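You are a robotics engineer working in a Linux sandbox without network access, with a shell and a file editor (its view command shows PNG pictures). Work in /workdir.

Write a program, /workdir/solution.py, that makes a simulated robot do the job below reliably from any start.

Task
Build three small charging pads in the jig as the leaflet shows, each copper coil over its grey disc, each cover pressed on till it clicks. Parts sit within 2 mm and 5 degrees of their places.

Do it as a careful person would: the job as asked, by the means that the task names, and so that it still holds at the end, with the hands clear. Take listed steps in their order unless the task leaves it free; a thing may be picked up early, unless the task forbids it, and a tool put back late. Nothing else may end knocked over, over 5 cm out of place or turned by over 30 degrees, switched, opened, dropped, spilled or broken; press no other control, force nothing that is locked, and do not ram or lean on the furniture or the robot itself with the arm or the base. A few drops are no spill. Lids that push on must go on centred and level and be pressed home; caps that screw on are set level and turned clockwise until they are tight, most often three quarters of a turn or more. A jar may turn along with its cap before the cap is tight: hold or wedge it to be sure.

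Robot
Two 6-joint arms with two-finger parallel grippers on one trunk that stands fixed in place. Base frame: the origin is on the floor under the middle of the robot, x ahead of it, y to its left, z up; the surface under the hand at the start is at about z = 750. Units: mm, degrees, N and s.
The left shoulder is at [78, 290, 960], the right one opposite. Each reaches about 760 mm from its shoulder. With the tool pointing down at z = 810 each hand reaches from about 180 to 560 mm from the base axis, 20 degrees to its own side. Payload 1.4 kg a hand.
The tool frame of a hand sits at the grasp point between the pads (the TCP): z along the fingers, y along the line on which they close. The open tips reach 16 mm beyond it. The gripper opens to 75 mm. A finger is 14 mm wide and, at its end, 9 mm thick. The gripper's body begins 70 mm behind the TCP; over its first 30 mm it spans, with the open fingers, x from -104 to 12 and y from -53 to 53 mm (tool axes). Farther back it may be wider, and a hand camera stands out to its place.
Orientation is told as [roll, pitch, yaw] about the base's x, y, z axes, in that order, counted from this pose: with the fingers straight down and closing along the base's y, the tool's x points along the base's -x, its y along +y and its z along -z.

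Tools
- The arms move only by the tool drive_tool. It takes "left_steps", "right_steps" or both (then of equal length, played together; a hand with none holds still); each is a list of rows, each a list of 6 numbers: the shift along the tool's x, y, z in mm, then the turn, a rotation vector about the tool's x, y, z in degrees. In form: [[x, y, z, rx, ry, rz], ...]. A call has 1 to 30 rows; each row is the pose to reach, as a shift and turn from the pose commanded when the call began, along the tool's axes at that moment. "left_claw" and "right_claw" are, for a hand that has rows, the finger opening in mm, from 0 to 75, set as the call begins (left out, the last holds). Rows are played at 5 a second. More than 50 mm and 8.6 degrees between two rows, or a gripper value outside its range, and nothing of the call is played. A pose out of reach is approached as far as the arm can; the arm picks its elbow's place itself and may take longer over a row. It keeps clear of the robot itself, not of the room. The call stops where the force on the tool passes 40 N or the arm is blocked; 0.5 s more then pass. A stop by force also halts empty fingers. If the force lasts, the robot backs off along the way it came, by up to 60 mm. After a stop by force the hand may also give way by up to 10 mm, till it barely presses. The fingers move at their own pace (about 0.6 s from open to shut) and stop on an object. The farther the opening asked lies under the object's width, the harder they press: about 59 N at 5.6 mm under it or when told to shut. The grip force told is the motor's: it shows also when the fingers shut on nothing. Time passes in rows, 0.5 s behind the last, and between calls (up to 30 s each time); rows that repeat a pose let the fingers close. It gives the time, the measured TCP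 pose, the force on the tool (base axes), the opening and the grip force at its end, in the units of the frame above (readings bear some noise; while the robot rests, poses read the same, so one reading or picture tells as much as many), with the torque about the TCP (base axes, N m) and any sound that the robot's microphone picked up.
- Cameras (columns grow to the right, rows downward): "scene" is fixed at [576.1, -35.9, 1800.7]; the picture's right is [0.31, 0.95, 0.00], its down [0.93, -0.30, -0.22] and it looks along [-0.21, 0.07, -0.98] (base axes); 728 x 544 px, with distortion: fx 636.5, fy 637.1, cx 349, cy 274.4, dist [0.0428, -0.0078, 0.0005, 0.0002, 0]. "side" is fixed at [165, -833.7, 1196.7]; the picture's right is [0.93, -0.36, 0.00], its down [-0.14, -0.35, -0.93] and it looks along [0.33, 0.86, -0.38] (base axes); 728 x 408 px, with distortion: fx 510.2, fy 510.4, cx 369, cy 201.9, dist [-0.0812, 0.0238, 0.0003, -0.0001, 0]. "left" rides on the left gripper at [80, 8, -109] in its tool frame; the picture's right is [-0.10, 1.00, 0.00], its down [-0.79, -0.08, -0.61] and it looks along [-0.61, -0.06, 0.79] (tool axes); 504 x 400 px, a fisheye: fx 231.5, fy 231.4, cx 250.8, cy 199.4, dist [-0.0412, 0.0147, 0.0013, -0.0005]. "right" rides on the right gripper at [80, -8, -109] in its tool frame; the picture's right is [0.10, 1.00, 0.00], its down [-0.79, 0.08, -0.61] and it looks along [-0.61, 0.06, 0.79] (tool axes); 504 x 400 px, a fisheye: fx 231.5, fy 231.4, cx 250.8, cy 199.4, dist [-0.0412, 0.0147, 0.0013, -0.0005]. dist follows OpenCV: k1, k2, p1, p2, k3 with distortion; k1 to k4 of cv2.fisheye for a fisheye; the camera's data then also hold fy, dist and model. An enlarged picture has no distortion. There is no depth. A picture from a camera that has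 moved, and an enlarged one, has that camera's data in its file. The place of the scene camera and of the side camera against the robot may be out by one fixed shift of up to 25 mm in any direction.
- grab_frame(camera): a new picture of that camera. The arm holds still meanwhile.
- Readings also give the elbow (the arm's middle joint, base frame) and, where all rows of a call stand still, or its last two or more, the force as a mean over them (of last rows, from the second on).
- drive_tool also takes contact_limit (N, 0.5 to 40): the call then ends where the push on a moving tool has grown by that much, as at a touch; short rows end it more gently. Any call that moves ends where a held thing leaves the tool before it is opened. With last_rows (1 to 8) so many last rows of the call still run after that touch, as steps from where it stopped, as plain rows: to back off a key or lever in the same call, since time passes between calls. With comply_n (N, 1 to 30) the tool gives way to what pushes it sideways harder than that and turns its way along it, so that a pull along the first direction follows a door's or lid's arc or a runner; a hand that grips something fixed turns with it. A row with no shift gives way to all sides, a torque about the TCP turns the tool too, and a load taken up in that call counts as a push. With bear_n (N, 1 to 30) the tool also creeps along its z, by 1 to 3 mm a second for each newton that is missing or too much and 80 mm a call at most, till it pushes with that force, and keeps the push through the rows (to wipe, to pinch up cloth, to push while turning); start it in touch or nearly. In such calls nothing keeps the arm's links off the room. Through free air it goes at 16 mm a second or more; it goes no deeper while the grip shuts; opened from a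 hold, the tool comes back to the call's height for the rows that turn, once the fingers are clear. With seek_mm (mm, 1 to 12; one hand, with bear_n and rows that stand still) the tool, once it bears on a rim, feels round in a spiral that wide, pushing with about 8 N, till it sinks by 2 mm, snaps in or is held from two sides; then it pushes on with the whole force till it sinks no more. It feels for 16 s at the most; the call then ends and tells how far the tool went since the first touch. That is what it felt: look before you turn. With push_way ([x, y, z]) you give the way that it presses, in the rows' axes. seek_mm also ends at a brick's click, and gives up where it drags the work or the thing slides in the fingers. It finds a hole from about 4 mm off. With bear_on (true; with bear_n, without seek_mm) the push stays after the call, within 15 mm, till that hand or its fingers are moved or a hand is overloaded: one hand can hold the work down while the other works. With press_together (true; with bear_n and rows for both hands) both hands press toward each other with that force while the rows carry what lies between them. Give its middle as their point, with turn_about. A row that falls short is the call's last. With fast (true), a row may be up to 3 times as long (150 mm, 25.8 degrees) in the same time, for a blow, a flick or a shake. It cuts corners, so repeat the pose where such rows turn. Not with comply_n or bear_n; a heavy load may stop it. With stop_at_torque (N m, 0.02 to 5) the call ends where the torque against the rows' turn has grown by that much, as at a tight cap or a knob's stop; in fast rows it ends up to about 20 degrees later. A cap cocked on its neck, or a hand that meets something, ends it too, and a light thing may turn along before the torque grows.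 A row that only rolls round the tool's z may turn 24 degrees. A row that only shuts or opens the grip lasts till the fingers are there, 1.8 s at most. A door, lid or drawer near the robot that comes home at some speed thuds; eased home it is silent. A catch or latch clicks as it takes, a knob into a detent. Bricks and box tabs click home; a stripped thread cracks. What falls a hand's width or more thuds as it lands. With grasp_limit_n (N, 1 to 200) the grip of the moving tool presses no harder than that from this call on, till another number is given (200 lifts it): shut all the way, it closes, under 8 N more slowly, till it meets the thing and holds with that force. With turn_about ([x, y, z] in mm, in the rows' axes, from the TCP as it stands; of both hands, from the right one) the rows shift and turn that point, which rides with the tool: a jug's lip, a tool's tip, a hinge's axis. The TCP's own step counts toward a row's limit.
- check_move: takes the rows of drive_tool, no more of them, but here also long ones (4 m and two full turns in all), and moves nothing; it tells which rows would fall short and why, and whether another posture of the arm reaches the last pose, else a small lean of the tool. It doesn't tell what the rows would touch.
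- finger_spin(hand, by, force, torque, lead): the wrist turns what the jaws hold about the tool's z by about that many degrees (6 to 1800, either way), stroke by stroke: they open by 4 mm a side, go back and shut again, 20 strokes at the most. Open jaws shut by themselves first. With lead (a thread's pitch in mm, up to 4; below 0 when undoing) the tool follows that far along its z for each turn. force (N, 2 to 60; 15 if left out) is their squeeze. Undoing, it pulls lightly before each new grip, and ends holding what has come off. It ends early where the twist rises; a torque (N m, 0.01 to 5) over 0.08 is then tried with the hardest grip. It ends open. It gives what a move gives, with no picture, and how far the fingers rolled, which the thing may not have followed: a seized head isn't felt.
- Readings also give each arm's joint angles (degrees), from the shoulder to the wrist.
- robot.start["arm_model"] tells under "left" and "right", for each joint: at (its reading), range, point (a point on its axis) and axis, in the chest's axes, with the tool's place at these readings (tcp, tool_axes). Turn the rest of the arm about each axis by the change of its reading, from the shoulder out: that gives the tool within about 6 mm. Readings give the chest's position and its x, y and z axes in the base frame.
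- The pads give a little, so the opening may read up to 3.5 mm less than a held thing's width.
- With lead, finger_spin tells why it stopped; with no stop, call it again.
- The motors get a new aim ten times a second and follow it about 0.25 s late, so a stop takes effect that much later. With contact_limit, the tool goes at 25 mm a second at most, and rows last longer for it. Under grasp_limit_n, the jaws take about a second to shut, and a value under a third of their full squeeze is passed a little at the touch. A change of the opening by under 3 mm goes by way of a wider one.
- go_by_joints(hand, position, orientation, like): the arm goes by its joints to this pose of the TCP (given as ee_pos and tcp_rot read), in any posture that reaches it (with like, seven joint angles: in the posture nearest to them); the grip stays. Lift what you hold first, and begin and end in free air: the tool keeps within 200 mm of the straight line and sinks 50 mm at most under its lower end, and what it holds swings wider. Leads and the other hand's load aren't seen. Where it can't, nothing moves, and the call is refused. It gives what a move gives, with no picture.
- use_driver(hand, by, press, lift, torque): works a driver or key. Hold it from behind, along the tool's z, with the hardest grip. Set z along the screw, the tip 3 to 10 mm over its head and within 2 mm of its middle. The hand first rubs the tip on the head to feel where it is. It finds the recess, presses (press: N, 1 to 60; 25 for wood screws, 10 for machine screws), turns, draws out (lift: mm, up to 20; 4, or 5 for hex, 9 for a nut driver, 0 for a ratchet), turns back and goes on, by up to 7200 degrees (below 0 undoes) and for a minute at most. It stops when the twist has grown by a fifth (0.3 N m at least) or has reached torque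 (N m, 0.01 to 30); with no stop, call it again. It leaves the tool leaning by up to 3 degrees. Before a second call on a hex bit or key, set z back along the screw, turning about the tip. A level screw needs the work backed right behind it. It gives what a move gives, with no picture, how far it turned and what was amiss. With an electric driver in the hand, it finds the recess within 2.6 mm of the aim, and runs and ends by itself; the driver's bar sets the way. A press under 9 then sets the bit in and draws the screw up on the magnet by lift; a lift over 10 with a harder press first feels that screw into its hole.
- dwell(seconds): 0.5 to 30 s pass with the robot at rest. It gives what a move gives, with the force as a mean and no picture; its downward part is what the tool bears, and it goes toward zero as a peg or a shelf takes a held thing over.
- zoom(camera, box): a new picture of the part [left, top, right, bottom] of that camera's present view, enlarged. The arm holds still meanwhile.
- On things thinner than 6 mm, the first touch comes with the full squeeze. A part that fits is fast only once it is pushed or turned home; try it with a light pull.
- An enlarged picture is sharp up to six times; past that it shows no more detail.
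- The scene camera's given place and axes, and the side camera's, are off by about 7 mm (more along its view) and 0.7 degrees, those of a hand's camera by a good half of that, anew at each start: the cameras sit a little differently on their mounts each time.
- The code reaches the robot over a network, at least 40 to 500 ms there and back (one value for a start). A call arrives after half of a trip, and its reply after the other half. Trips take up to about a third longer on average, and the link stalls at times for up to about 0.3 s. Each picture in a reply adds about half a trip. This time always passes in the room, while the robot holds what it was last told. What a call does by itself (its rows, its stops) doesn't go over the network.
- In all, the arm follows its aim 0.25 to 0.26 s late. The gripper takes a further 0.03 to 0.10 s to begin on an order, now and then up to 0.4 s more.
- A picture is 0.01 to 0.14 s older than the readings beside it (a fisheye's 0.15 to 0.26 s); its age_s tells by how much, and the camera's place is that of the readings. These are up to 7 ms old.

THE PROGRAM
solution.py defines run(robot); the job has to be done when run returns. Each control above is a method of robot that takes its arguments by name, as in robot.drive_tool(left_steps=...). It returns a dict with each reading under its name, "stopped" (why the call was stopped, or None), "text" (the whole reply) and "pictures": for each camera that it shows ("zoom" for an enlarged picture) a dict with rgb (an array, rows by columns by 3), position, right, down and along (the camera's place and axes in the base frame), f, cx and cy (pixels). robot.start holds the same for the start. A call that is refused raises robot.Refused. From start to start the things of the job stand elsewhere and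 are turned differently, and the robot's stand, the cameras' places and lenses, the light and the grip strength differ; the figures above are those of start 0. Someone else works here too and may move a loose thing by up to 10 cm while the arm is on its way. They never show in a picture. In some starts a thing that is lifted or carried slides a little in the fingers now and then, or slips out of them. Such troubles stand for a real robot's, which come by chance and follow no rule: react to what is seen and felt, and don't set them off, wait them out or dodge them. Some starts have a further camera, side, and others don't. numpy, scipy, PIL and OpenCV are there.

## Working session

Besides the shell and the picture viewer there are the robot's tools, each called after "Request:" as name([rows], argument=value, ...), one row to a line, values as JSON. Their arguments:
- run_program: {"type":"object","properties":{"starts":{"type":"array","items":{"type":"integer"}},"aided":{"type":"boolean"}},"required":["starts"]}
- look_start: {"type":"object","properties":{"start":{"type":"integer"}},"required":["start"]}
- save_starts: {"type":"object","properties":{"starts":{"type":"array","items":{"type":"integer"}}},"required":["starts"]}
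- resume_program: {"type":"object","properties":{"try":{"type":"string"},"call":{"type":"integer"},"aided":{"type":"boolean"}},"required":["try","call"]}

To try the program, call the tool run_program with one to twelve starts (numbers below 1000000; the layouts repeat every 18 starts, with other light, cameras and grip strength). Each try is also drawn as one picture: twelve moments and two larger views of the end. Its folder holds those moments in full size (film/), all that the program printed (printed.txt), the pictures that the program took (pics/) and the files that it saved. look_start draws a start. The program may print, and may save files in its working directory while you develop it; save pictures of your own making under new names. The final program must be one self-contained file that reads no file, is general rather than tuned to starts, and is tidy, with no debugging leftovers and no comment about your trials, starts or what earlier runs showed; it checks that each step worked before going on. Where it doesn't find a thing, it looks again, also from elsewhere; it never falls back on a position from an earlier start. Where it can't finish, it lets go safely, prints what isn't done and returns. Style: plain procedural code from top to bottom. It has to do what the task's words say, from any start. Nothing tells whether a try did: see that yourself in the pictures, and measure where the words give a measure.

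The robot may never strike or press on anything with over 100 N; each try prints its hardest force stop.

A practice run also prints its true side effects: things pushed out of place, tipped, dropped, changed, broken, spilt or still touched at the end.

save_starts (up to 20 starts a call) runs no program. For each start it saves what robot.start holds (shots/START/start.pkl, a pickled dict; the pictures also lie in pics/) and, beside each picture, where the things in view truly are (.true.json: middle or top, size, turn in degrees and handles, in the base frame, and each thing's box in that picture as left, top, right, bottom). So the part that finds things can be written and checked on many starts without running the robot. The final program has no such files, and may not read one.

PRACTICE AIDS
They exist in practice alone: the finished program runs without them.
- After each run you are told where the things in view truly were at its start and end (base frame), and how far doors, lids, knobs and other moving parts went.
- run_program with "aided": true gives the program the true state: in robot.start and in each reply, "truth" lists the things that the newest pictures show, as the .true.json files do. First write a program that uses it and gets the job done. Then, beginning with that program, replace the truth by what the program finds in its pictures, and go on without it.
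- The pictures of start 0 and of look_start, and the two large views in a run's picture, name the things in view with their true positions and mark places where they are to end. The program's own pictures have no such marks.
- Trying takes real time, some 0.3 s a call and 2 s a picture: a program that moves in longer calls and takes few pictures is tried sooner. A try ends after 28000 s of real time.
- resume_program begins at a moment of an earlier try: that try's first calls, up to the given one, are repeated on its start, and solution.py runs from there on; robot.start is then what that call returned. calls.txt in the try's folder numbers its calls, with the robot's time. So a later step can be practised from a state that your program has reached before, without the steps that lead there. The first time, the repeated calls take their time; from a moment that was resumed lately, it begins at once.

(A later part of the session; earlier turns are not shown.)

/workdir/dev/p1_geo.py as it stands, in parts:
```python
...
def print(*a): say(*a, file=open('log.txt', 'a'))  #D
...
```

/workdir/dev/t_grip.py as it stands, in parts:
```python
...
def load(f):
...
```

```bash
cd /workdir; cat dev/p4_job.py
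```

```text
# ---------------------------------------------------------------- choosing a grip
# A hold tells where the pads meet a part (x, z), how wide it is there, how high the fingertips end (and the
# upper one at most, where the hand leans sideways) and the least pitch of the hand.

HOLDS = {
    'shell': dict(x=0, z=1.2, width=56, tips=-4.5, upper=0, pitch=0),
    'disc': dict(x=0, z=1, width=45, tips=-1.8, upper=0, pitch=10),
    'coil': dict(x=0, z=0.9, width=40, tips=-1.4, upper=0, pitch=10),
    'board': dict(x=0, z=0.8, width=44, tips=-1.8, upper=0, pitch=0),
    'cover': dict(x=0, z=5.5, width=56, tips=1.5, upper=5.5, pitch=0),
}
POST_HOLD = dict(x=POST_X, z=7, width=8.7, tips=FLOOR + 1, upper=9)
ROUND = ('disc', 'coil')
GRIP_FORCE = 22
# How far above its seat a part first meets what guides it, and the height at which it must be centred on it.
ENTRY = {'shell': (4.7, 2.7), 'disc': (6.0, 4.5), 'coil': (4.0, 2.6), 'board': (5.4, 4.0), 'cover': (2.4, 1.0)}


def grip_pose(hold, pitch, skew, roll):
    """The tool's pose in the part's frame, leaning forward by pitch and sideways by roll, and turned by skew."""
    R = turn((0, 0, skew)) @ turn((roll, 0, 0)) @ turn((0, -pitch, 0)) @ POINTING_DOWN
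    pad = np.array([1 + np.clip(pitch / 4, -3, 3), 0, 0])
    tips = min(hold['tips'], hold['upper'] - abs(R[2, 1]) * hold['width'] / 2)
    pad[2] = (hold['z'] + ((FINGERTIP - pad) @ R[2]).min() - tips) / R[2, 2]
    return pose(np.array([hold['x'], 0, hold['z']]) - R @ pad, R)


def like_turns(arm, kind, T, most):
    """Turns of a part at T that make no difference to it; a round one is turned to suit the arm."""
    if kind in ROUND:
        way = T[:2, 3] - arm['points'][0, :2]
        outward = np.degrees(np.arctan2(way[1], way[0]))
        return [flat(0, 0, 0, np.clip(outward, -limit, limit) - yaw_of(T)) for limit in most]
    return [np.eye(4)] + [flat(0, 0, 0, 180)] * (kind == 'cover')


def reaches(arm, T):
    if np.linalg.norm(apply(T, (-45, 0, -240))[:2] - arm['points'][0, :2]) > 570:
        return False
    q, short = posture(arm, raised(T, 12))
    return short < 0.5 and q[2] > LEAST_ELBOW + 6


def plan(cell, part, seat, askew=False):
    """The least slanted grip with which one arm both takes the part and reaches the seat, or None.

    askew allows grips that reach farther but only do for carrying.
    """
    kind = part['kind']
    grips = [(HOLDS[kind], (pitch, 0, 0)) for pitch in range(HOLDS[kind]['pitch'], 31 if kind in ROUND else 26, 5)]
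    if askew and kind == 'shell':
        grips += [(POST_HOLD, (pitch, skew, 0)) for pitch in range(0, 31, 5) for skew in (90, -90)]
    if askew and kind == 'cover':
        grips += [(HOLDS[kind], (pitch, a * 1.2 * k, b * k))
                  for k in range(1, 18) for pitch in (0, -12, 20) for a in (1, -1) for b in (1, -1)]
    options = [(abs(lean[0]) + 10 * abs(lean[2]) + np.linalg.norm(part['T'][:2, 3] - arm['points'][0, :2]) / 100, arm, hold, lean)
               for arm in cell['arms'] for hold, lean in grips]
    for cost, arm, hold, lean in sorted(options, key=lambda o: o[0]):
        G = grip_pose(hold, *lean)
        for S in like_turns(arm, kind, part['T'], [35]):
            if reaches(arm, part['T'] @ S @ G):
                for seat_turn in like_turns(arm, kind, seat, [0, 30]):
                    if reaches(arm, seat @ seat_turn @ G):
                        return dict(cost=cost, arm=arm, hold=hold, lean=lean, G=G, turn=S, seat_turn=seat_turn)
    return None


# ---------------------------------------------------------------- taking and setting down

def servo(cell, arm, goal, tolerance, hover=0, tries=8):
    """Moves and looks till the hand is within tolerance of goal(), as miss counts it."""
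    held = arm['holds']
    for attempt in range(tries + 1):
        error = miss(arm, arm['q'], goal(), hover)
        print('  servo', error)  #D
        if (np.abs(error) < np.array(tolerance) * (1 + 0.1 * attempt)).all():
            return True
        if attempt == tries or not adjust(cell, arm, goal(), tolerance, hover) or not look(cell, arm) or arm['holds'] is not held:
            return False


def let_go(cell, arm):
    """Opens the fingers a little and draws the hand up."""
    if arm['holds']:
        arm['holds']['T'], arm['holds'] = hand_pose(arm) @ arm['grip'], None
    follow(cell, arm, [arm['q']])
    set_claw(cell, arm, arm['width'] + 7)
    move(cell, arm, raised(hand_pose(arm), 25), step=6)


def pick(cell, part, way):
    """Takes the part and lifts it clear; tells whether it is seen in the fingers."""
    arm, hold = way['arm'], way['hold']
    part['T'] = part['T'] @ way['turn']
    free = part['sigma'][2] > 0

    def goal(height=0):
        return raised(part['T'] @ way['G'], height)

    def in_sight():
        return part['match'] > 0.3

    opening = hold['width'] + 14 + abs(way['lean'][2]) / 4
    travel(cell, arm, goal(55), opening)
    if not (look(cell, arm, 4, (part, (3, 3, free, 2 * free, 2 * free, 3)), close=False) and in_sight()):
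        part['lost'] = True
        return False
    if not (move(cell, arm, goal(16), step=12) and look(cell, arm, 1.5) and in_sight()
            and servo(cell, arm, lambda: goal(16), (4, 3, 5, 3, 3, 4)) and in_sight()
            and servo(cell, arm, lambda: goal(free * max(0, 1.5 - hold['tips'])), (1.5, 1.0, 0.7, 0.8, 2, 2)) and in_sight()):
        move(cell, arm, raised(hand_pose(arm), 25))
        return False
    if free and hold['tips'] < 1.5:
        move(cell, arm, goal(), push=True)
    set_claw(cell, arm, 0, grasp_limit_n=GRIP_FORCE)
    print('  closed', arm['width'])  #D
    if not -4 < arm['width'] - hold['width'] < 2 + abs(way['lean'][2]) / 2:
        set_claw(cell, arm, opening)
        move(cell, arm, raised(hand_pose(arm), 25))
        return False
    arm.update({'holds': part, 'grip': inv(hand_pose(arm)) @ part['T'], 'grip match': 1.0, 'slip width': hold['width'] - 5.5})
    move(cell, arm, raised(hand_pose(arm), 25), step=5)
    look(cell, arm, 1.5)
    print('  grip vs plan', gap(inv(way['G']), arm['grip']), 'width', arm['width'], 'tips %.2f' % tip_depth(arm))  #D
    return arm['holds'] is part


def tip_depth(arm):
    """How far the fingertips reach below the part in the hand."""
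    tips = [FINGERTIP + (0, s * arm['width'] / 2, 0) for s in (1, -1)]
    return -apply(inv(arm['grip']), np.vstack(tips))[:, 2].min()


def seat_grip(arm, seat, G):
    """The tool's pose that sets the held part on the seat, as level as the arm's reach allows."""
    for share in np.linspace(0, 1, 6):
        slant = share * turn_vector(G[:3, :3] @ arm['grip'][:3, :3])
        T = seat @ pose(R=turn(slant)) @ inv(arm['grip'])
        if T[2, 2] < -0.8 and posture(arm, raised(T, 8))[1] < 1:
            break
    return T


def bring_over(cell, arm, goal, height):
    """Carries the held part to height above goal(); tells whether it is still held and the place in sight."""
    for step in (lambda: travel(cell, arm, raised(goal(), 45)) and look(cell, arm, 4),
                 lambda: move(cell, arm, raised(goal(), height), step=12) and look(cell, arm, 1.5)):
        if not (step() and arm['holds']):
            return False
    return True


def insert(cell, arm, seat, G):
    """Lowers the held part onto its guide till it has gone in; tells whether it has."""
    kind = arm['holds']['kind']
    entry, mouth = ENTRY[kind]
    tolerance = (0.55, 0.55, 1.5, 1.2, 1.5, 0.8)

    def goal(height=0):
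        return raised(seat_grip(arm, seat(), G), height)

    def offset():
        return gap(seat(), hand_pose(arm) @ arm['grip'])

    if not bring_over(cell, arm, goal, entry + 10):
        return False
    for attempt in range(6):
        centred = servo(cell, arm, lambda: goal(mouth), tolerance, entry + 3.5 - mouth)
        if not arm['holds']:
            return False
        lowest = 0 if kind in ('shell', 'cover') else max(0, tip_depth(arm))
        for depth in (2, 7) if centred else ():
            if depth == 2:
                swing(cell, arm, lowest - depth - offset()[2], push=True)
            else:
                adjust(cell, arm, goal(lowest - depth), tolerance, push=True)
            if not look(cell, arm) or not arm['holds']:
                return False
            aside, height = np.hypot(*offset()[:2]), offset()[2]
            print('  down', depth, offset(), 'lowest %.2f' % lowest, arm['force'])  #D
            if aside < 1.4 and height < (0.7 if kind == 'cover' else max(lowest + 0.8, mouth - 1)):
                return True
            if aside > 2.5:
                break
        if centred and aside < 1 and height < mouth + 0.5 and attempt > 0:
            return True
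        swing(cell, arm, entry + 3.5 - offset()[2])
        if not look(cell, arm) or not arm['holds']:
            return False
    return False


def lies_on(part, seat):
    """Whether the part, as last inspected, lies flat on the seat; the map then takes it to be there."""
    d = gap(seat, part['T'])
    twist = 0 if part['kind'] in ROUND else (d[5] + 90) % 180 - 90
    print('  placed', d, 'tilt %.1f' % tilt_of(part['T']))  #D
    if part.get('lost') or d[2] > 1.9 or np.hypot(d[0], d[1]) > 1.6 + max(0, -d[2]) or tilt_of(part['T']) > 4.5 or abs(twist) > 4:
        return False
    x, y = seat[:2, 3] + d[:2] * (part['kind'] != 'disc')
    part.update(T=flat(x, y, seat[2, 3], yaw_of(part['T'])), sigma=np.array([0.5, 0.5, 0, 0, 0, 0.4]))
    return True


def seat_of(cell, kind, k):
    if kind == 'shell':
        return cell['jig']['T'] @ flat(0, NESTS[k], 0.1)
    x, z = dict(disc=(POST_X, FLOOR), coil=(POST_X, FLOOR + 2), board=(PINS_X, FLOOR), cover=(0, 2.3))[kind]
    return cell['pads'][k]['shell']['T'] @ flat(x, 0, z)


def press_cover(cell, k, cover):
    """Presses the middle of a cover with shut fingers till it clicks."""
    def goal(height):
        return cover['T'] @ flat(0, 0, 0, 180 * (abs(yaw_of(cover['T'])) > 90)) @ pose((1, 0, 27 + height), POINTING_DOWN)

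    arm, before = cell['arms'][k == 2], cell['snaps']
    if wake(cell, arm):
        travel(cell, arm, goal(35), 0)
        look(cell, arm, 4, close=False)
        for force in (12, 28):
            if cell['snaps'] == before and servo(cell, arm, lambda: goal(6), (1.5, 1.5, 2, 2, 2, 6)):
                move(cell, arm, goal(-1), step=3, push=True)
                play(cell, arm, [arm['aim']] * 12, bear_n=force)
                print('  pressed', force, arm['force'])  #D
                jump(cell, arm, joints_for(arm, goal(25), arm['q']))
                look(cell, arm, 3)
        set_claw(cell, arm, 70)
        inspect(cell, arm, cover, 5)


def fetch_nearer(cell, part):
    """Moves a part that no straight grip reaches to an emptied place of its rack."""
    rack = part['tray']
    others = [b for b in cell['bodies'] if b['kind'] == part['kind'] and not b.get('lost')]
    for _, slot in rack['slots']:
        def seat():
            return rack['T'] @ slot @ way['seat_turn']

        way = plan(cell, part, rack['T'] @ slot, askew=True)
        if way and all(np.linalg.norm((b['T'] - seat())[:3, 3]) > 70 for b in others):
            arm = way['arm']
            print('== fetch', part['T'][:3, 3], arm['name'], way['lean'])  #D

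            def goal(height=0):
                return raised(seat_grip(arm, seat(), way['G']), height)

            if wake(cell, arm) and pick(cell, part, way) and bring_over(cell, arm, goal, 12):
                servo(cell, arm, lambda: goal(5), (1.5, 1.5, 2, 2, 2, 2))
                if arm['holds']:
                    move(cell, arm, goal(-2), step=3, push=True)
                    look(cell, arm)
                    let_go(cell, arm)
                    if inspect(cell, arm, part, 8) and tilt_of(part['T']) < 4:
                        part.update(T=flat(*part['T'][:2, 3], seat()[2, 3], yaw_of(part['T'])), sigma=np.array([1, 1, 0, 0, 0, 1.0]))
                        print('  placed', gap(seat(), part['T']))  #D
            return


def fit_part(cell, part, k):
    """Puts a part in its place in pad k, taking it up anew where it doesn't lie flat; tells whether it does."""
    kind, snaps = part['kind'], cell['snaps']
    for _ in range(5):
        if part.get('lost') and not find_again(cell, part):
            return False
        way = plan(cell, part, seat_of(cell, kind, k))
        if not way:
            fetch_nearer(cell, part)
            continue
        arm = way['arm']
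        print('==', kind, part['T'][:3, 3], 'nest', k, arm['name'], way['lean'], cell['time'])  #D

        def seat():
            return seat_of(cell, kind, k) @ way['seat_turn']

        if not (wake(cell, arm) and pick(cell, part, way)):
            continue
        if not (insert(cell, arm, seat, way['G']) or arm['holds'] and insert(cell, arm, seat, way['G'])):
            if arm['holds']:
                return False
            continue
        let_go(cell, arm)
        if inspect(cell, arm, part, 10) and kind == 'cover' and cell['snaps'] == snaps:
            d = gap(seat(), part['T'])
            if np.hypot(d[0], d[1]) < 1.2 and d[2] < 2.2:
                press_cover(cell, k, part)
        clicked = kind != 'cover' or cell['snaps'] > snaps or gap(seat(), part['T'])[2] < 0.5
        if clicked and lies_on(part, seat()):
            return True
    return False


def find_again(cell, part):
    print('FAIL lost', part['kind'])  #D
    for arm in cell['arms']:  #D
        park(cell, arm)  #D
    pickle.dump((overhead(cell['robot']), part['kind'], part['T']), open('lost%d.pkl' % cell['time'], 'wb'))  #D
    CHECKPOINT(cell)  #D
    return False


def next_pair(cell, parts, nests):
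    """The part to fit next and its nest: the easiest pair of the best way to share the parts out."""
    ways = [[plan(cell, part, seat_of(cell, part['kind'], k)) for k in nests] for part in parts]
    costs = np.array([[way['cost'] if way else 100 for way in row] for row in ways])
    rows = range(len(nests))
    order = min(itertools.permutations(range(len(parts)), len(nests)), key=lambda o: (costs[o, rows] ** 2).sum())
    k = int(np.argmin(costs[order, rows]))
    return order[k], nests[k]


def CHECKPOINT(cell):  #D
    pickle.dump({k: v for k, v in cell.items() if k != 'robot'} | dict(arms=[{k: v for k, v in a.items() if k != 'view'} for a in cell['arms']]), open('cp_%d.pkl' % cell['time'], 'wb'))  #D
    print('CHECKPOINT', cell['time'])  #D


def build(cell):
    """Goes through the leaflet's steps, each for all three pads."""
    for step, kind in enumerate(HOLDS):
        parts = [b for b in cell['bodies'] if b['kind'] == kind]
        nests = [k for k, pad in enumerate(cell['pads']) if len(pad) == step]
        while nests:
            i, k = next_pair(cell, parts, nests)
            part = parts.pop(i)
            nests.remove(k)
            if fit_part(cell, part, k):
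                cell['pads'][k][kind] = part
            elif any(arm['holds'] for arm in cell['arms']):
                print('FAIL still held')  #D
                return
            CHECKPOINT(cell)  #D


def run(robot):
    cell = dict(robot=robot, arms=[make_arm(robot.start, name) for name in ('left', 'right')], pads=[{}, {}, {}], snaps=0)
    cell['loud'] = True  #D
    take_readings(cell, robot.start)
    for arm in cell['arms']:
        jump(cell, arm, posture(arm, rest_pose(arm))[0])
        arm['parked'] = True
    cell['bodies'], cell['scene'] = survey(robot)
    cell['jig'] = next(b for b in cell['bodies'] if b['kind'] == 'jig')
    build(cell)
    for arm in cell['arms']:
        park(cell, arm)
    say([list(pad) for pad in cell['pads']], cell['snaps'])  #D
```

```bash
cd /workdir; ls runs | tail -30; cat dev/lg.sh dev/show.py dev/t_grip.py dev/ed.py dev/build.sh; ls runs/019_start3 | grep -v look | head -40
```

```text
002_start8
003_start0
004_start0
005_start0
005_start4
005_start6
006_start0
007_start0
007_start4
008_start4
009_start4
010_start4
011_start4
012_start4
013_start4
014_start4
015_start4
016_start4
017_start4
018_start0
018_start6
018_start9
019_start1
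019_start13
019_start14
019_start3
019_start6
019_start7
#!/bin/bash
# lg.sh RUN : short summary ; lg.sh RUN pattern n [width] : n lines from pattern
f=/workdir/runs/$1/log.txt; [ -f $f ] || f=$(ls -d /workdir/runs/$1*/ | head -1)log.txt
if [ -z "$2" ]; then awk '/look /{l=$2} /^==|down|placed|closed|grip vs|STOP|SOUND|press|FAIL|NOTE/{print l,$0}' $f; else grep -m1 -A$3 -- "$2" $f; fi | sed -E 's/ +/ /g; s/\[ /[/g; s/ \]/]/g; s/(\.[0-9])[0-9]+/\1/g' | cut -c1-${4:-120}
import sys,pickle,glob,cv2,numpy as np
from PIL import Image
# show.py run cols scale n... ; suffix r = raw (no overlay), c = centre crop
run=glob.glob(f'/workdir/runs/{sys.argv[1]}*')[0]; cols=int(sys.argv[2]); s=float(sys.argv[3]); ims=[]
for a in sys.argv[4:]:
    L=pickle.load(open(f"{run}/look{int(a.rstrip('rcz')):03d}.pkl",'rb')); L.update(L['views'][-1 if 'z' in a else 0]); z=s*(2 if 'c' in a else 1)
    im=cv2.resize(cv2.imdecode(L['jpg'],1),None,fx=z,fy=z,interpolation=cv2.INTER_CUBIC if z>1 else cv2.INTER_AREA)
    if 'r' not in a:
        for U,held in L['marks']:
            for u in (U+0.5)*z-0.5: cv2.circle(im,(int(round(u[0]*16)),int(round(u[1]*16))),10,(255,255,0) if held else (255,0,0),-1,cv2.LINE_AA,4)
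    if 'c' in a: h=im.shape[0]; im=im[int(h*.30):int(h*.30)+h//2,h//4:h//4+h//2].copy()
    cv2.putText(im,a+' '+L['text'],(4,16),0,0.5,(255,255,0),1,cv2.LINE_AA); ims.append(im)
w=max(i.shape[1] for i in ims);h=max(i.shape[0] for i in ims)
W=np.zeros((h*((len(ims)+cols-1)//cols),w*cols,3),np.uint8)
for k,i in enumerate(ims): W[h*(k//cols):h*(k//cols)+i.shape[0],w*(k%cols):w*(k%cols)+i.shape[1]]=i
Image.fromarray(W).save('/workdir/a.png')
# refit stored looks with the present models: held part in camera frame (loose) and offset to nearest shell
import sys,glob,pickle
import numpy as np,cv2
src=open('/workdir/dev/p1_geo.py').read()+open('/workdir/dev/p2_vis.py').read()
exec('\n'.join(l for l in src.split('\n') if not l.endswith('  #D')))
np.set_printoptions(precision=2,suppress=True,linewidth=200)
def load(f):
    L=pickle.load(open(f,'rb'))
    pics=[dict(v['pic'],rgb=cv2.imdecode(v['jpg'],1)) for v in L['views']]
    rest=[FINGER_BULKS[1],FINGER_BULKS[-1],PALM]
    B=[dict(b,kind=b['model'],model=MODELS[b['model']] if b['model'] else rest.pop(0)) for b in L['bodies']]
    for b in B:
        s=np.array(b['sigma'],float)
        b['sigma']=np.array([3,3,3,5,5,5.]) if b['kind'] and b.get('held') else np.where(s>0,np.maximum(s,[.5,.5,.5,1,1,.5]),0)
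    return pics,L['C'],B
if __name__=='__main__':
  run=glob.glob(f'/workdir/runs/{sys.argv[1]}*')[0]
  for n in range(int(sys.argv[2]),int(sys.argv[3])+1):
    pics,C,B0=load(f'{run}/look{n:03d}.pkl')
    if len(pics)<2: continue
    C1,B=fit(pics,C,np.array([10,10,10,3,3,3.]),B0,(3,2,1.5,1,1))
    h=B[-1]
    if not h['kind']: continue
    T=inv(C1)@h['T']; T0=inv(C)@B0[-1]['T']
    sh=min([b for b in B[:-1] if b['kind']=='shell'],key=lambda b:np.linalg.norm(b['T'][:2,3]-h['T'][:2,3]),default=None)
    x,z=dict(disc=(POST_X,FLOOR),coil=(POST_X,FLOOR+1.9),board=(PINS_X,FLOOR),cover=(0,2.3),shell=(0,0))[h['kind']]
    print(n,h['kind'],'%.2f'%h['match'],'cam',T[:3,3],'d %.2f old %.2f'%(np.linalg.norm(T[:3,3]),np.linalg.norm(T0[:3,3])),'n',np.degrees(T[:2,2]),'off',apply(inv(sh['T']),h['T'][:3,3])-(x,0,z) if sh else '')
def sub(f,a,b):
    f='/workdir/dev/'+f; s=open(f).read(); assert s.count(a)>=1,(f,a); open(f,'w').write(s.replace(a,b))
def between(f,a,b,new):
    f='/workdir/dev/'+f; s=open(f).read(); i=s.index(a); j=s.index(b,i+1) if b else len(s); open(f,'w').write(s[:i]+new+s[j:])
#!/bin/bash
cd /workdir/dev
if [ "$1" = final ]; then cat p1_geo.py p2_vis.py p3_arm.py p4_job.py | grep -v '  #D$' | python -c "
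import sys,re
s=re.sub(r'\n{4,}','\n\n\n',sys.stdin.read()); print(s.rstrip())" > ../solution.py
else cat p1_geo.py p2_vis.py p3_arm.py p4_job.py > ../solution.py; fi
cd .. && python -c "import solution" && wc -l solution.py
calls.txt
cp_303.pkl
cp_558.pkl
cp_69.pkl
film
film.png
follows.pkl
log.txt
lost69.pkl
moves.pkl
pics
printed.txt
solution.py
top.pkl
```

```bash
cd /workdir; grep -n -v "^   move" runs/019_start3/log.txt | cut -c1-210 | sed -n 1,110p
```

```text
1:survey peg board 0.59 [570.49  34.16 766.  ] 1.0 [ 698.9   312.   2136.57] [0.81 0.5  0.5  0.5  0.47 0.47 0.47 0.57 0.57 0.56]
2:survey jig 0.60 [416.39  48.54 766.  ] 0.1 [ 698.9   312.   2134.54] [0.61]
3:survey rack 0.74 [ 571.16 -270.78  766.  ] 2.6 [ 698.9   312.   2136.25] [0.74 0.73 0.76 0.78]
4:survey rack 0.56 [491.7  389.11 766.  ] 5.0 [ 698.9   312.   2137.91] [0.77 0.53 0.51 0.49]
5:== shell [392.08 380.41 766.  ] nest 0 left (0, 0, 0) 3.1
7:mount left [-4.09 -1.19  6.2   0.19  0.24  0.02] [0.72 0.72 0.72]
8:  look 2 l 0.62 [0.62 0.61 0.62 0.62] off [12.67  9.18 -0.35 -0.7   0.46  0.25] pe:0.86/61 bo:0.57/94 bo:0.47/99 bo:0.44/61 ji:0.63/744 ra:0.88/27 cpu 1.9
10:  look 3 l 0.60 [0.6 0.6] off [ 2.07  4.52  1.83 -0.34 -0.78 -0.25] ra:0.71/121 sh:0.60/229 sh:0.59/250 sh:0.51/111 cpu 0.5
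12:  look 4 l 0.63 [0.6 0.6] off [-0.14  1.54 -0.82  0.09 -0.19  0.3 ] ra:0.73/212 sh:0.63/706 sh:0.58/298 sh:0.54/30 cpu 0.9
13:  servo [ 1.65 -0.26  0.9  -0.    0.17 -0.04]
14:  servo [  1.65  -0.26 -15.1   -0.     0.17  -0.04]
16:  look 5 l 0.59  off [ 0.77 -1.11  0.03  0.07  0.05 -0.15] ra:0.65/194 sh:0.60/757 sh:0.56/303 cpu 0.4
17:  servo [-1.11  0.51 -0.9   0.01  0.18  0.18]
19:  look 6 l 0.60  off [-0.23  0.25 -0.19 -0.09 -0.03  0.01] ra:0.61/189 sh:0.61/755 sh:0.57/306 cpu 0.4
20:  servo [ 0.52 -1.63 -0.18 -0.27 -0.84  0.07]
22:  look 7 l 0.59  off [ 0.34 -0.49  0.19  0.11 -0.03 -0.11] ra:0.62/193 sh:0.60/756 sh:0.57/305 cpu 0.5
23:  servo [ 0.03  0.4  -0.25  0.19 -0.72  0.06]
24:  closed 55.0
26:  look 8 l 0.60 [0.59 0.59] off [-0.6   0.32 -0.61 -0.13 -0.26  0.1 ] ra:0.66/127 sh:0.60/288 sh:0.53/41 he:0.60/717 cpu 1.7
27:  grip vs plan [ 0.06  0.04 -0.16 -0.43  0.72 -0.05] width 55.0 tips 4.94
28:NOTE slipped shell 40.1 62.7 [423.41 238.32 819.79]
29:STOPPED stopped in row 17 (left hand): the held thing left the tool; the commanded pose is now the measured one
31:FAIL lost shell
34:CHECKPOINT 69.8
35:CHECKPOINT 69.8
36:== shell [492.12 389.09 766.  ] nest 1 left (0, 0, 0) 69.8
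38:  look 9 l 0.62 [0.62 0.62] off [ 0.88 -0.04  0.92  0.2   0.12  0.09] pe:0.80/40 ra:0.70/165 sh:0.61/228 sh:0.58/255 cpu 0.7
40:  look 10 l 0.61 [0.62 0.62] off [ 0.38 -0.54 -0.5  -0.06  0.14 -0.01] ra:0.59/196 sh:0.63/708 sh:0.58/305 cpu 1.0
41:  servo [ 1.89  9.64  7.33  1.52  0.44 -1.87]
43:  look 11 l 0.60  off [-0.02  0.12 -0.27  0.03 -0.03 -0.1 ] ra:0.58/197 sh:0.63/714 sh:0.58/308 cpu 0.4
44:  servo [ 2.18  8.4   6.69  1.19  0.39 -1.  ]
46:  look 12 l 0.61  off [ 0.13 -0.55  0.02 -0.   -0.04  0.01] ra:0.59/197 sh:0.64/713 sh:0.58/306 cpu 0.4
47:  servo [ 1.48  9.05  6.17  1.36  0.4  -0.9 ]
49:  look 13 l 0.60  off [-0.22 -0.39  0.06 -0.04  0.03 -0.08] ra:0.58/197 sh:0.62/723 sh:0.58/312 cpu 0.4
50:  servo [ 1.96  6.86  4.39  0.99  0.32 -0.73]
52:  look 14 l 0.60  off [-0.06  0.12 -0.04  0.02 -0.04 -0.01] ra:0.58/196 sh:0.63/724 sh:0.58/312 cpu 0.8
53:  servo [ 1.98  6.68  4.94  0.86  0.3  -0.72]
55:  look 15 l 0.60  off [-0.07 -0.09 -0.07 -0.01  0.02  0.04] ra:0.58/196 sh:0.62/724 sh:0.57/311 cpu 0.6
56:  servo [ 1.92  7.04  5.01  0.88  0.31 -0.65]
58:  look 16 l 0.61  off [ 0.23  0.08  0.12  0.02 -0.04 -0.04] ra:0.59/197 sh:0.64/709 sh:0.58/306 cpu 0.5
59:  servo [ 1.43  9.46  5.39  1.33  0.41 -0.62]
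61:  look 17 l 0.61  off [ 0.22 -0.26 -0.11 -0.05 -0.01  0.03] ra:0.58/197 sh:0.63/726 sh:0.58/308 cpu 0.6
62:  servo [ 1.71  8.14  5.09  1.03  0.35 -0.64]
64:  look 18 l 0.60  off [-0.1   0.26  0.13  0.05 -0.01  0.02] ra:0.58/196 sh:0.63/724 sh:0.57/311 cpu 0.6
65:  servo [ 1.92  7.27  4.96  0.82  0.3  -0.55]
67:== shell [491.9  389.06 766.  ] nest 1 left (0, 0, 0) 122.9
69:  look 19 l 0.62 [0.62 0.62] off [-0.16 -0.11 -0.13  0.16 -0.18  0.02] pe:0.78/36 ra:0.66/168 sh:0.62/235 sh:0.60/263 cpu 0.6
71:  look 20 l 0.60 [0.62 0.62] off [ 1.26  0.54  0.78 -0.04 -0.1  -0.05] ra:0.59/199 sh:0.62/722 sh:0.58/309 cpu 0.9
72:  servo [ 2.18  8.24  3.86  1.1   0.35 -0.68]
74:  look 21 l 0.60  off [-0.81 -0.68 -0.54 -0.03  0.26 -0.07] ra:0.58/194 sh:0.63/724 sh:0.58/314 cpu 0.4
75:  servo [ 2.66  5.87  4.78  0.55  0.25 -0.66]
77:  look 22 l 0.60  off [-0.11 -0.11  0.01 -0.09 -0.04 -0.  ] ra:0.58/198 sh:0.63/718 sh:0.57/308 cpu 0.4
78:  servo [ 2.09  8.63  5.08  1.13  0.35 -0.67]
80:  look 23 l 0.61  off [-0.04  0.59  0.03  0.   -0.01  0.07] ra:0.59/197 sh:0.64/710 sh:0.57/307 cpu 0.5
81:  servo [ 2.02  9.05  5.85  1.11  0.34 -0.63]
83:  look 24 l 0.61  off [-0.3  -0.47 -0.17  0.07  0.08 -0.06] ra:0.59/197 sh:0.64/708 sh:0.58/305 cpu 0.6
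84:  servo [ 1.81  9.77  6.52  1.19  0.37 -0.67]
86:  look 25 l 0.61  off [ 0.08  0.22  0.2  -0.03 -0.05  0.04] ra:0.59/198 sh:0.63/707 sh:0.57/303 cpu 0.7
87:  servo [ 1.64 10.43  6.32  1.35  0.41 -0.69]
89:  look 26 l 0.60  off [ 0.15  0.08 -0.07  0.04 -0.01 -0.02] ra:0.58/198 sh:0.63/709 sh:0.57/303 cpu 0.6
90:  servo [ 1.63 10.25  6.9   1.23  0.38 -0.68]
92:  look 27 l 0.61  off [ 0.05 -0.1  -0.04 -0.05  0.04 -0.01] ra:0.59/196 sh:0.63/689 sh:0.57/300 cpu 0.6
93:  servo [ 1.39 11.26  7.44  1.37  0.42 -0.68]
95:  look 28 l 0.61  off [ 0.04  0.58  0.11  0.03 -0.12  0.12] ra:0.59/197 sh:0.65/708 sh:0.57/306 cpu 0.6
96:  servo [ 1.71  9.33  5.52  1.16  0.4  -0.7 ]
98:== shell [491.9  388.98 766.  ] nest 1 left (0, 0, 0) 167.9
100:  look 29 l 0.62 [0.62 0.62] off [-0.31 -0.49 -0.01  0.17 -0.07 -0.02] pe:0.77/35 ra:0.66/168 sh:0.62/236 sh:0.60/266 cpu 0.8
102:  look 30 l 0.61 [0.61 0.61] off [ 0.38  0.29 -0.18 -0.14  0.02 -0.01] ra:0.59/197 sh:0.64/712 sh:0.57/304 cpu 1.2
103:  servo [ 2.25  9.26  7.82  1.34  0.4  -0.66]
105:  look 31 l 0.61  off [-0.2   0.25 -0.13  0.01  0.12 -0.02] ra:0.59/198 sh:0.64/689 sh:0.58/300 cpu 0.7
106:  servo [ 1.78 10.98  7.44  1.74  0.49 -0.64]
108:  look 32 l 0.61  off [-0.03 -0.04  0.03 -0.03  0.04  0.05] ra:0.60/198 sh:0.63/688 sh:0.58/298 cpu 0.6
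109:  servo [ 1.54 11.15  7.4   1.78  0.52 -0.8 ]
111:  look 33 l 0.61  off [-0.   -0.35 -0.1  -0.03 -0.03 -0.09] ra:0.60/197 sh:0.63/689 sh:0.58/299 cpu 0.4
112:  servo [ 1.39 11.16  7.3   1.76  0.55 -0.71]
114:  look 34 l 0.61  off [-0.07 -0.46  0.27  0.08  0.   -0.07] ra:0.60/198 sh:0.63/685 sh:0.58/297 cpu 0.4
115:  servo [ 1.28 11.78  7.33  1.85  0.57 -0.55]
117:  look 35 l 0.61  off [ 0.18  0.05 -0.01 -0.02  0.02  0.06] ra:0.59/197 sh:0.64/709 sh:0.57/304 cpu 0.7
118:  servo [ 1.74  9.73  6.54  1.47  0.49 -0.62]
120:  look 36 l 0.61  off [ 0.01 -0.06 -0.02  0.03  0.01 -0.04] ra:0.60/198 sh:0.64/690 sh:0.58/301 cpu 0.6
121:  servo [ 1.44 11.02  6.86  1.68  0.56 -0.57]
123:  look 37 l 0.60  off [-0.26 -0.11 -0.21 -0.07 -0.08  0.03] ra:0.59/198 sh:0.63/706 sh:0.58/302 cpu 0.4
124:  servo [ 1.59 10.34  6.77  1.53  0.53 -0.6 ]
126:  look 38 l 0.60  off [ 0.05  0.17  0.07  0.   -0.03 -0.04] ra:0.58/198 sh:0.63/708 sh:0.57/303 cpu 0.3
127:  servo [ 1.56 10.26  6.6   1.5   0.53 -0.56]
129:== shell [491.84 388.9  766.  ] nest 1 left (0, 0, 0) 213.9
131:  look 39 l 0.61 [0.61 0.61] off [0.21 0.27 0.22 0.15 0.01 0.12] pe:0.77/35 ra:0.65/169 sh:0.61/237 sh:0.59/266 cpu 0.4
133:  look 40 l 0.42 [0.53 0.53] off [-0.51 -0.21  0.36 -0.1  -0.08 -0.03] ra:0.60/197 sh:0.31/693 sh:0.58/298 cpu 0.6
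134:  servo [ 0.98 11.09  8.18  1.55  0.51 -0.68]
136:  look 41 l 0.61  off [ 0.37 -0.12 -0.4  -0.05  0.13 -0.05] ra:0.59/197 sh:0.64/707 sh:0.58/304 cpu 0.3
137:  servo [ 1.95  9.8   6.25  1.56  0.53 -0.62]
139:  look 42 l 0.61  off [-0.02 -0.32 -0.05 -0.01 -0.01  0.04] ra:0.59/198 sh:0.63/687 sh:0.58/299 cpu 0.3
140:  servo [ 1.64 11.26  7.42  1.75  0.55 -0.64]
142:  look 43 l 0.61  off [ 0.29  0.35 -0.05  0.06  0.01 -0.08] ra:0.59/197 sh:0.64/707 sh:0.58/305 cpu 0.3
143:  servo [ 2.01  9.69  6.55  1.45  0.49 -0.58]
145:  look 44 l 0.61  off [-0.35 -0.44 -0.01 -0.06  0.02 -0.  ] ra:0.59/197 sh:0.64/688 sh:0.57/300 cpu 0.3
146:  servo [ 1.66 11.12  7.27  1.68  0.55 -0.56]
148:  look 45 l 0.60  off [-0.05  0.3   0.04  0.08  0.02  0.05] ra:0.59/198 sh:0.63/688 sh:0.57/300 cpu 0.3
149:  servo [ 1.56 11.17  7.22  1.69  0.57 -0.59]
151:  look 46 l 0.61  off [ 0.27 -0.05  0.04 -0.07 -0.01  0.01] ra:0.59/197 sh:0.64/709 sh:0.57/303 cpu 0.3
152:  servo [ 1.75 10.03  6.37  1.49  0.54 -0.61]
154:  look 47 l 0.61  off [-0.    0.06 -0.06  0.01 -0.05  0.01] ra:0.59/197 sh:0.63/708 sh:0.58/303 cpu 0.4
155:  servo [ 1.72 10.1   6.73  1.45  0.53 -0.62]
157:  look 48 l 0.61  off [ 0.33  0.35  0.12  0.02 -0.1   0.01] ra:0.59/198 sh:0.64/707 sh:0.57/304 cpu 0.4
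158:  servo [ 1.74  9.87  6.21  1.45  0.52 -0.64]
160:== shell [491.87 388.87 766.  ] nest 1 left (0, 0, 0) 256.8
162:  look 49 l 0.61 [0.61 0.61] off [-0.26 -0.2   0.1   0.17  0.03  0.06] pe:0.77/35 ra:0.66/167 sh:0.61/236 sh:0.59/264 cpu 0.7
164:  look 50 l 0.61 [0.61 0.61] off [-0.29  0.41 -0.13 -0.09 -0.04  0.02] ra:0.59/196 sh:0.63/694 sh:0.58/303 cpu 1.2
165:  servo [ 1.84 10.27  7.96  1.35  0.37 -0.57]
167:  look 51 l 0.61  off [ 0.33 -0.64 -0.13  0.02  0.1  -0.1 ] ra:0.60/198 sh:0.64/707 sh:0.58/304 cpu 0.6
```

```bash
cd /workdir; sed -n 36,60p runs/019_start3/log.txt | grep "move" | cut -c1-220; python - <<'E'
import pickle,numpy as np
np.set_printoptions(precision=2,suppress=True,linewidth=200)
f=open('runs/019_start3/moves.pkl','rb');M=[]
try:
    while 1: M.append(pickle.load(f))
except EOFError: pass
for m in M[12:24]: print(m['name'],m['aim'],m['q'],m['w'][:3],m['stopped'])
print(M[18]['text'])
s=pickle.load(open('shots/3/start.pkl','rb'))
print(s['arm_model']['left'])
E
```

```text
   move 81.6s dq [ 15.2   44.4  -30.83 -12.69  -0.15 107.51] miss [-0.92 -2.1   2.58 -1.18 -0.27  1.29] [-4.83  4.7   4.53]
   move 85.5s dq [ 0.82  5.32  1.43 -6.05  0.06 -1.23] miss [-0.68 -0.14  2.07 -0.49 -0.09  1.2 ] [-9.83  1.91 -6.78]
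   move 90.3s dq [ 0.56  0.   -1.92  0.47  0.   -1.17] miss [-0.54 -0.01  1.71 -0.55 -0.03  0.39] [-8.26  1.6  -6.36]
   move 94.3s dq [ 0.54  0.   -1.73  0.6   0.   -0.43] miss [-0.53 -0.02  1.64 -0.3   0.04  0.35] [-8.94  1.53 -6.08]
   move 98.3s dq [ 0.47  0.   -1.63  0.3   0.   -0.4 ] miss [-0.5  -0.02  1.2  -0.26  0.03  0.26] [-6.49  2.   -4.43]
   move 102.0s dq [ 0.46  0.   -1.08  0.    0.   -0.31] miss [-0.45 -0.    1.21 -0.22 -0.02  0.32] [-6.59  1.45 -4.55]
   move 106.2s dq [ 0.46  0.   -1.28  0.37  0.   -0.22] miss [-0.47 -0.05  1.37 -0.41  0.    0.12] [-6.86  1.6  -4.88]
   move 110.1s dq [ 0.46  0.   -1.31  0.34  0.   -0.16] miss [-0.47 -0.03  1.52 -0.01 -0.    0.16] [-9.4   0.83 -5.47]
   move 114.3s dq [ 0.47  0.   -1.45  0.    0.   -0.12] miss [-0.49 -0.09  1.49 -0.26  0.04  0.09] [-8.16  1.53 -5.01]
left [-30.19   0.93 108.66  70.78  91.28 -30.31] [-30.88  -1.67 110.18  71.12  91.51 -28.69] [0.6 0.  1.2] None
left [-15.64  42.88  79.2   58.45  91.37  78.84] [-16.59  40.63  81.93  57.25  91.08  80.11] [-3.3 -0.9 -1. ] None
left [-15.55  46.89  82.95  51.4   91.27  78.57] [-16.45  45.81  85.42  50.71  91.05  80.08] [ 2.5  1.4 -1.5] None
left [-15.62  46.79  82.86  51.44  91.22  78.09] [-16.43  45.8   85.21  50.63  91.02  79.3 ] [ 1.3 -1.5 -1.6] None
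left [-15.61  46.78  82.77  51.73  91.19  78.04] [-16.41  45.78  85.12  50.93  91.06  79.22] [ 4.5  1.1 -1.8] None
left [-15.67  46.76  82.77  51.81  91.23  77.99] [-16.44  45.76  84.69  50.97  91.09  79.08] [ 6.8  1.2 -2.1] None
left [-15.7   46.74  82.89  51.58  91.26  77.94] [-16.43  45.76  84.81  50.75  91.07  79.1 ] [ 6.6  1.9 -1.5] None
left [-15.69  46.74  82.81  51.73  91.24  78.04] [-16.44  45.71  84.9   50.71  91.07  78.99] [ 7.1  2.2 -1.8] None
left [-15.7   46.69  82.87  51.67  91.24  78.  ] [-16.44  45.69  85.11  51.03  91.07  78.99] [ 3.2  0.5 -2.3] None
left [-15.69  46.67  82.93  51.66  91.24  78.04] [-16.47  45.6   85.15  50.77  91.11  78.96] [ 2.8  0.6 -1.3] None
left [-15.72  46.58  83.16  51.39  91.28  77.92] [-16.45  45.61  85.1   50.6   91.07  78.88] [ 6.7  0.7 -1.6] None
left [-16.16  44.24  82.51  55.46  91.24  78.04] [-16.74  41.84  85.15  54.52  91.11  78.89] [2.5 0.  1.3] None
time: 102.0
left_ee_pos: [474.5, 380.4, 789.4]
left_tcp_rot: [1.5, -0.8, 95.5]
left_contact_force: [6.6, 1.9, -1.5]
left_torque: [-0.03, 0.08, -0.02]
left_gripper_width: 70.3
left_gripper_force: 0.1
left_joint angles: [-16.4, 45.7, 0.0, 85.0, 50.6, 91.1, 79.1]
left_elbow: [260.7, 357.6, 1142.7]
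right_ee_pos: [259.2, -449.4, 958.4]
right_tcp_rot: [0.4, 0.7, -0.3]
right_contact_force: [0.6, -0.2, 0.0]
right_torque: [-0.02, 0.01, 0.01]
right_gripper_width: 75.0
right_gripper_force: 0.1
right_joint angles: [-31.6, 3.9, 0.0, 105.6, 71.3, 90.1, -31.2]
right_elbow: [95.8, -319.6, 1223.7]
left joints allow a turn about the tool's z of: [200.0, -30.0]
chest position: [-0.0, -0.0, 959.8]
chest axes: [[1.0, 0.0, 0.0], [0.0, 1.0, 0.0], [0.0, 0.0, 1.0]]
{'at': [18.18, 16.44, 0.0, 88.04, 75.48, 89.63, 17.81], 'range': [[-148.0, 173.0], [-88.0, 118.0], [0.0, 0.0], [2.0, 175.0], [-88.0, 88.0], [2.0, 178.0], [-118.0, 118.0]], 'point': [[60.0, 300.0, -40.9], [79.0, 293.7, 0.0], [79.0, 293.7, 0.0], [150.0, 270.4, 253.2], [389.6, 191.7, 250.0], [427.2, 179.4, 176.0], [389.6, 191.5, 140.7]], 'axis': [[0.0, 0.0, -1.0], [0.312, 0.9501, 0.0], [0.0, 0.0, 0.0], [0.312, 0.9501, 0.0], [0.312, 0.9501, 0.0], [0.9501, -0.312, 0.0006], [0.0014, 0.0063, 1.0]], 'slides': [False, False, False, False, False, False, False], 'tcp': [345.4, 191.0, 9.8], 'tool_axes': [[-1.0, 0.0065, 0.0014], [0.0065, 1.0, -0.0063], [-0.0014, -0.0063, -1.0]]}
```

```bash
cd /workdir; grep -n "^==\|STOP\|FAIL" runs/019_start6/log.txt | cut -c1-150; awk '/^== cover/{f=1} f' runs/019_start6/log.txt | sed -n 14,50p | cut -c1-200
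```

```text
5:== shell [459.04 269.29 766.  ] nest 0 left (0, 0, 0) 2.9
45:== shell [559.41 270.54 766.  ] nest 1 left (0, 0, 0) 82.9
97:== shell [358.61 267.43 766.  ] nest 2 left (25, 0, 0) 161.5
131:== disc [527.95 145.78 766.  ] nest 0 left (10, 0, 0) 223.2
177:== disc [527.11  70.56 766.  ] nest 1 left (15, 0, 0) 299.8
223:== disc [526.55  -4.91 766.  ] nest 2 right (20, 0, 0) 381.3
456:STOPPED stopped in row 5 (right hand): the held thing left the tool; the commanded pose is now the measured one
458:FAIL lost disc
463:== coil [ 523.39 -232.76  766.  ] nest 0 right (10, 0, 0) 1080.3
515:== coil [ 524.68 -156.98  766.  ] nest 1 right (10, 0, 0) 1172.6
550:== coil [ 525.66 -157.52  766.  ] nest 1 right (10, 0, 0) 1221.2
584:== board [ 448.73 -142.83  766.  ] nest 1 right (0, 0, 0) 1270.1
636:== board [450.24  57.82 766.  ] nest 0 left (0, 0, 0) 1343.7
687:== cover [ 314.95 -366.44  766.  ] nest 0 right (0, 0, 0) 1422.3
1053:FAIL still held
  servo [ 0.25  1.6   2.38 -0.14  0.34  0.32]
  servo [  0.25   1.6  -13.62  -0.14   0.34   0.32]
   move 1453.0s dq [ 0.    3.26  0.   -2.65  0.    0.  ] miss [-0.07  0.38  0.05 -0.02 -0.01 -0.01] [-1.53 -0.19 -1.85]
  look 206 r 0.74  off [ 0.15  0.66  0.1  -0.07  0.02  0.13] pe:0.74/20 ra:0.81/149 co:0.72/563 co:0.79/197 cpu 0.6
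  servo [0.33 1.59 1.79 0.87 0.23 0.31]
   move 1455.9s dq [ 0.   -0.43  0.    0.    0.   -0.21] miss [ 0.06 -0.6   0.17 -0.07 -0.07 -0.28] [1.12 0.47 2.09]
  look 207 r 0.70  off [ 0.15 -0.65  0.29 -0.06 -0.17 -0.02] pe:0.71/27 ra:0.77/142 co:0.67/563 co:0.78/218 cpu 0.4
  servo [-0.12 -1.24 -2.44 -0.21  0.38 -0.24]
   move 1458.6s dq [ 0.    0.    0.83 -1.06  0.   -0.27] miss [ 0.01  0.02  0.65 -0.07  0.08 -0.  ] [-4.64  0.15 -2.01]
  look 208 r 0.74  off [-0.41  0.4  -0.29  0.11  0.22  0.02] pe:0.81/17 ra:0.81/144 co:0.71/565 co:0.80/194 cpu 0.4
  servo [ 1.04  5.18  2.18  0.35  0.28 -0.53]
   move 1461.4s dq [ 0.   -0.49  0.   -0.68  0.   -0.29] miss [-0.   -0.38 -0.07 -0.24  0.02 -0.13] [ 2.77 -0.23  2.01]
  look 209 r 0.74  off [-0.2  -0.07  0.1  -0.03 -0.09 -0.05] pe:0.71/28 ra:0.80/140 co:0.73/563 co:0.78/226 cpu 0.4
  servo [-0.26 -2.54 -2.13 -1.57  0.65 -0.85]
   move 1464.3s dq [0.6  0.67 0.   0.   0.89 1.1 ] miss [ 0.14 -0.09  0.07 -0.02 -0.04  0.08] [-0.02  0.78  0.14]
  look 210 r 0.74  off [ 0.23 -0.1  -0.07 -0.02  0.    0.05] pe:0.74/22 ra:0.82/139 co:0.72/562 co:0.79/214 cpu 0.4
  servo [ 0.63 -0.22  0.03 -0.82  1.4  -0.5 ]
  closed 55.4
   move 1469.8s dq [-0.08 -4.63 -2.    6.57 -0.02 -0.02] miss [-0.08 -0.24  0.14  0.14  0.01 -0.14] [-0.93 -0.35  0.55]
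  look 211 r 0.77 [0.77 0.77] off [-0.14 -1.08  0.8  -0.07  0.04 -0.22] pe:0.75/33 ji:0.84/16 ra:0.82/95 co:0.78/216 he:0.67/567 cpu 1.4
  grip vs plan [ 0.55 -0.02 -0.4   0.25 -1.26  0.43] width 55.4 tips -0.83
   move 1477.8s dq [ 49.45  43.01 -76.98  35.    -3.59 143.55] miss [ 0.44 -0.86  1.46 -0.48  0.12  0.61] [-4.62  0.12  0.62]
  look 212 r 0.56 [0.56 0.56] off [-0.7   1.46 -0.05 -0.26 -0.12  0.27] pe:0.78/46 di:0.36/61 co:0.55/92 bo:0.56/155 bo:0.57/162 ji:0.66/483 ra:0.85/30 sh:0.43/41 sh:0.40/177 sh:0.49/239 he:0.63/562 c
   move 1482.9s dq [-0.56  2.73  2.54 -5.37 -0.2  -0.49] miss [ 0.04 -0.18  1.63 -0.36 -0.05 -0.03] [-4.94 -4.54 -4.84]
  look 213 r 0.58 [0.58 0.58 0.58] off [ 1.54 -1.65 -0.72  0.03 -0.12 -0.16] pe:0.77/98 di:0.45/72 co:0.54/111 bo:0.58/197 ji:0.59/469 ra:0.89/27 sh:0.66/139 sh:0.52/284 he:0.71/564 cpu 3.0
  servo [-5.26 -8.23 -1.19 -0.81  0.47  0.11]
   move 1488.9s dq [ 0.    0.    0.   -2.03 -0.72  0.  ] miss [ 0.04 -0.08  0.83 -0.62  0.29  0.03] [-0.81 -1.57 -2.95]
  look 214 r 0.58  off [-0.38 -0.11  0.01 -0.11 -0.02 -0.01] pe:0.76/99 di:0.46/77 co:0.54/120 bo:0.58/214 ji:0.60/532 ra:0.89/30 sh:0.50/171 sh:0.55/295 he:0.71/567 cpu 1.5
  servo [-1.24 -1.05  2.61  0.57 -0.65  0.06]
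   move 1492.8s dq [ 0.   -0.34  0.   -0.34  0.    0.  ] miss [ 0.05 -0.99  0.66 -0.33  0.02  0.03] [0.13 0.67 4.87]
  look 215 r 0.57  off [ 0.4   0.03  0.66  0.08  0.13 -0.03] pe:0.76/100 di:0.45/77 co:0.58/117 bo:0.58/214 ji:0.63/480 ra:0.86/33 sh:0.39/207 sh:0.55/296 he:0.70/567 cpu 1.4
  servo [-0.21 -0.89 -5.32  1.63 -1.41  0.24]
   move 1496.8s dq [ 0.    0.74  0.   -0.17 -0.15  0.  ] miss [ 0.01 -0.17  0.85 -0.61 -0.04  0.02] [-1.24 -1.01 -2.15]
  look 216 r 0.58  off [-0.21  0.32 -0.18  0.08 -0.17  0.06] pe:0.77/99 di:0.46/77 co:0.56/120 bo:0.58/212 ji:0.60/535 ra:0.88/31 sh:0.56/149 sh:0.55/290 he:0.71/567 cpu 1.9
  servo [-1.24 -0.16  2.62  1.31 -1.07 -0.22]
   move 1501.1s dq [ 0.    1.8  -3.97  3.46  0.43  0.24] miss [ 0.03 -0.03  0.63 -0.08  0.49  0.42] [-1.25 -2.64 -2.39]
  look 217 r 0.57  off [ 0.38 -0.7  -0.23 -0.1  -0.06 -0.1 ] pe:0.76/99 di:0.49/74 co:0.56/116 bo:0.58/209 ji:0.61/556 ra:0.89/28 sh:0.42/176 sh:0.54/296 he:0.71/564 cpu 1.6
```

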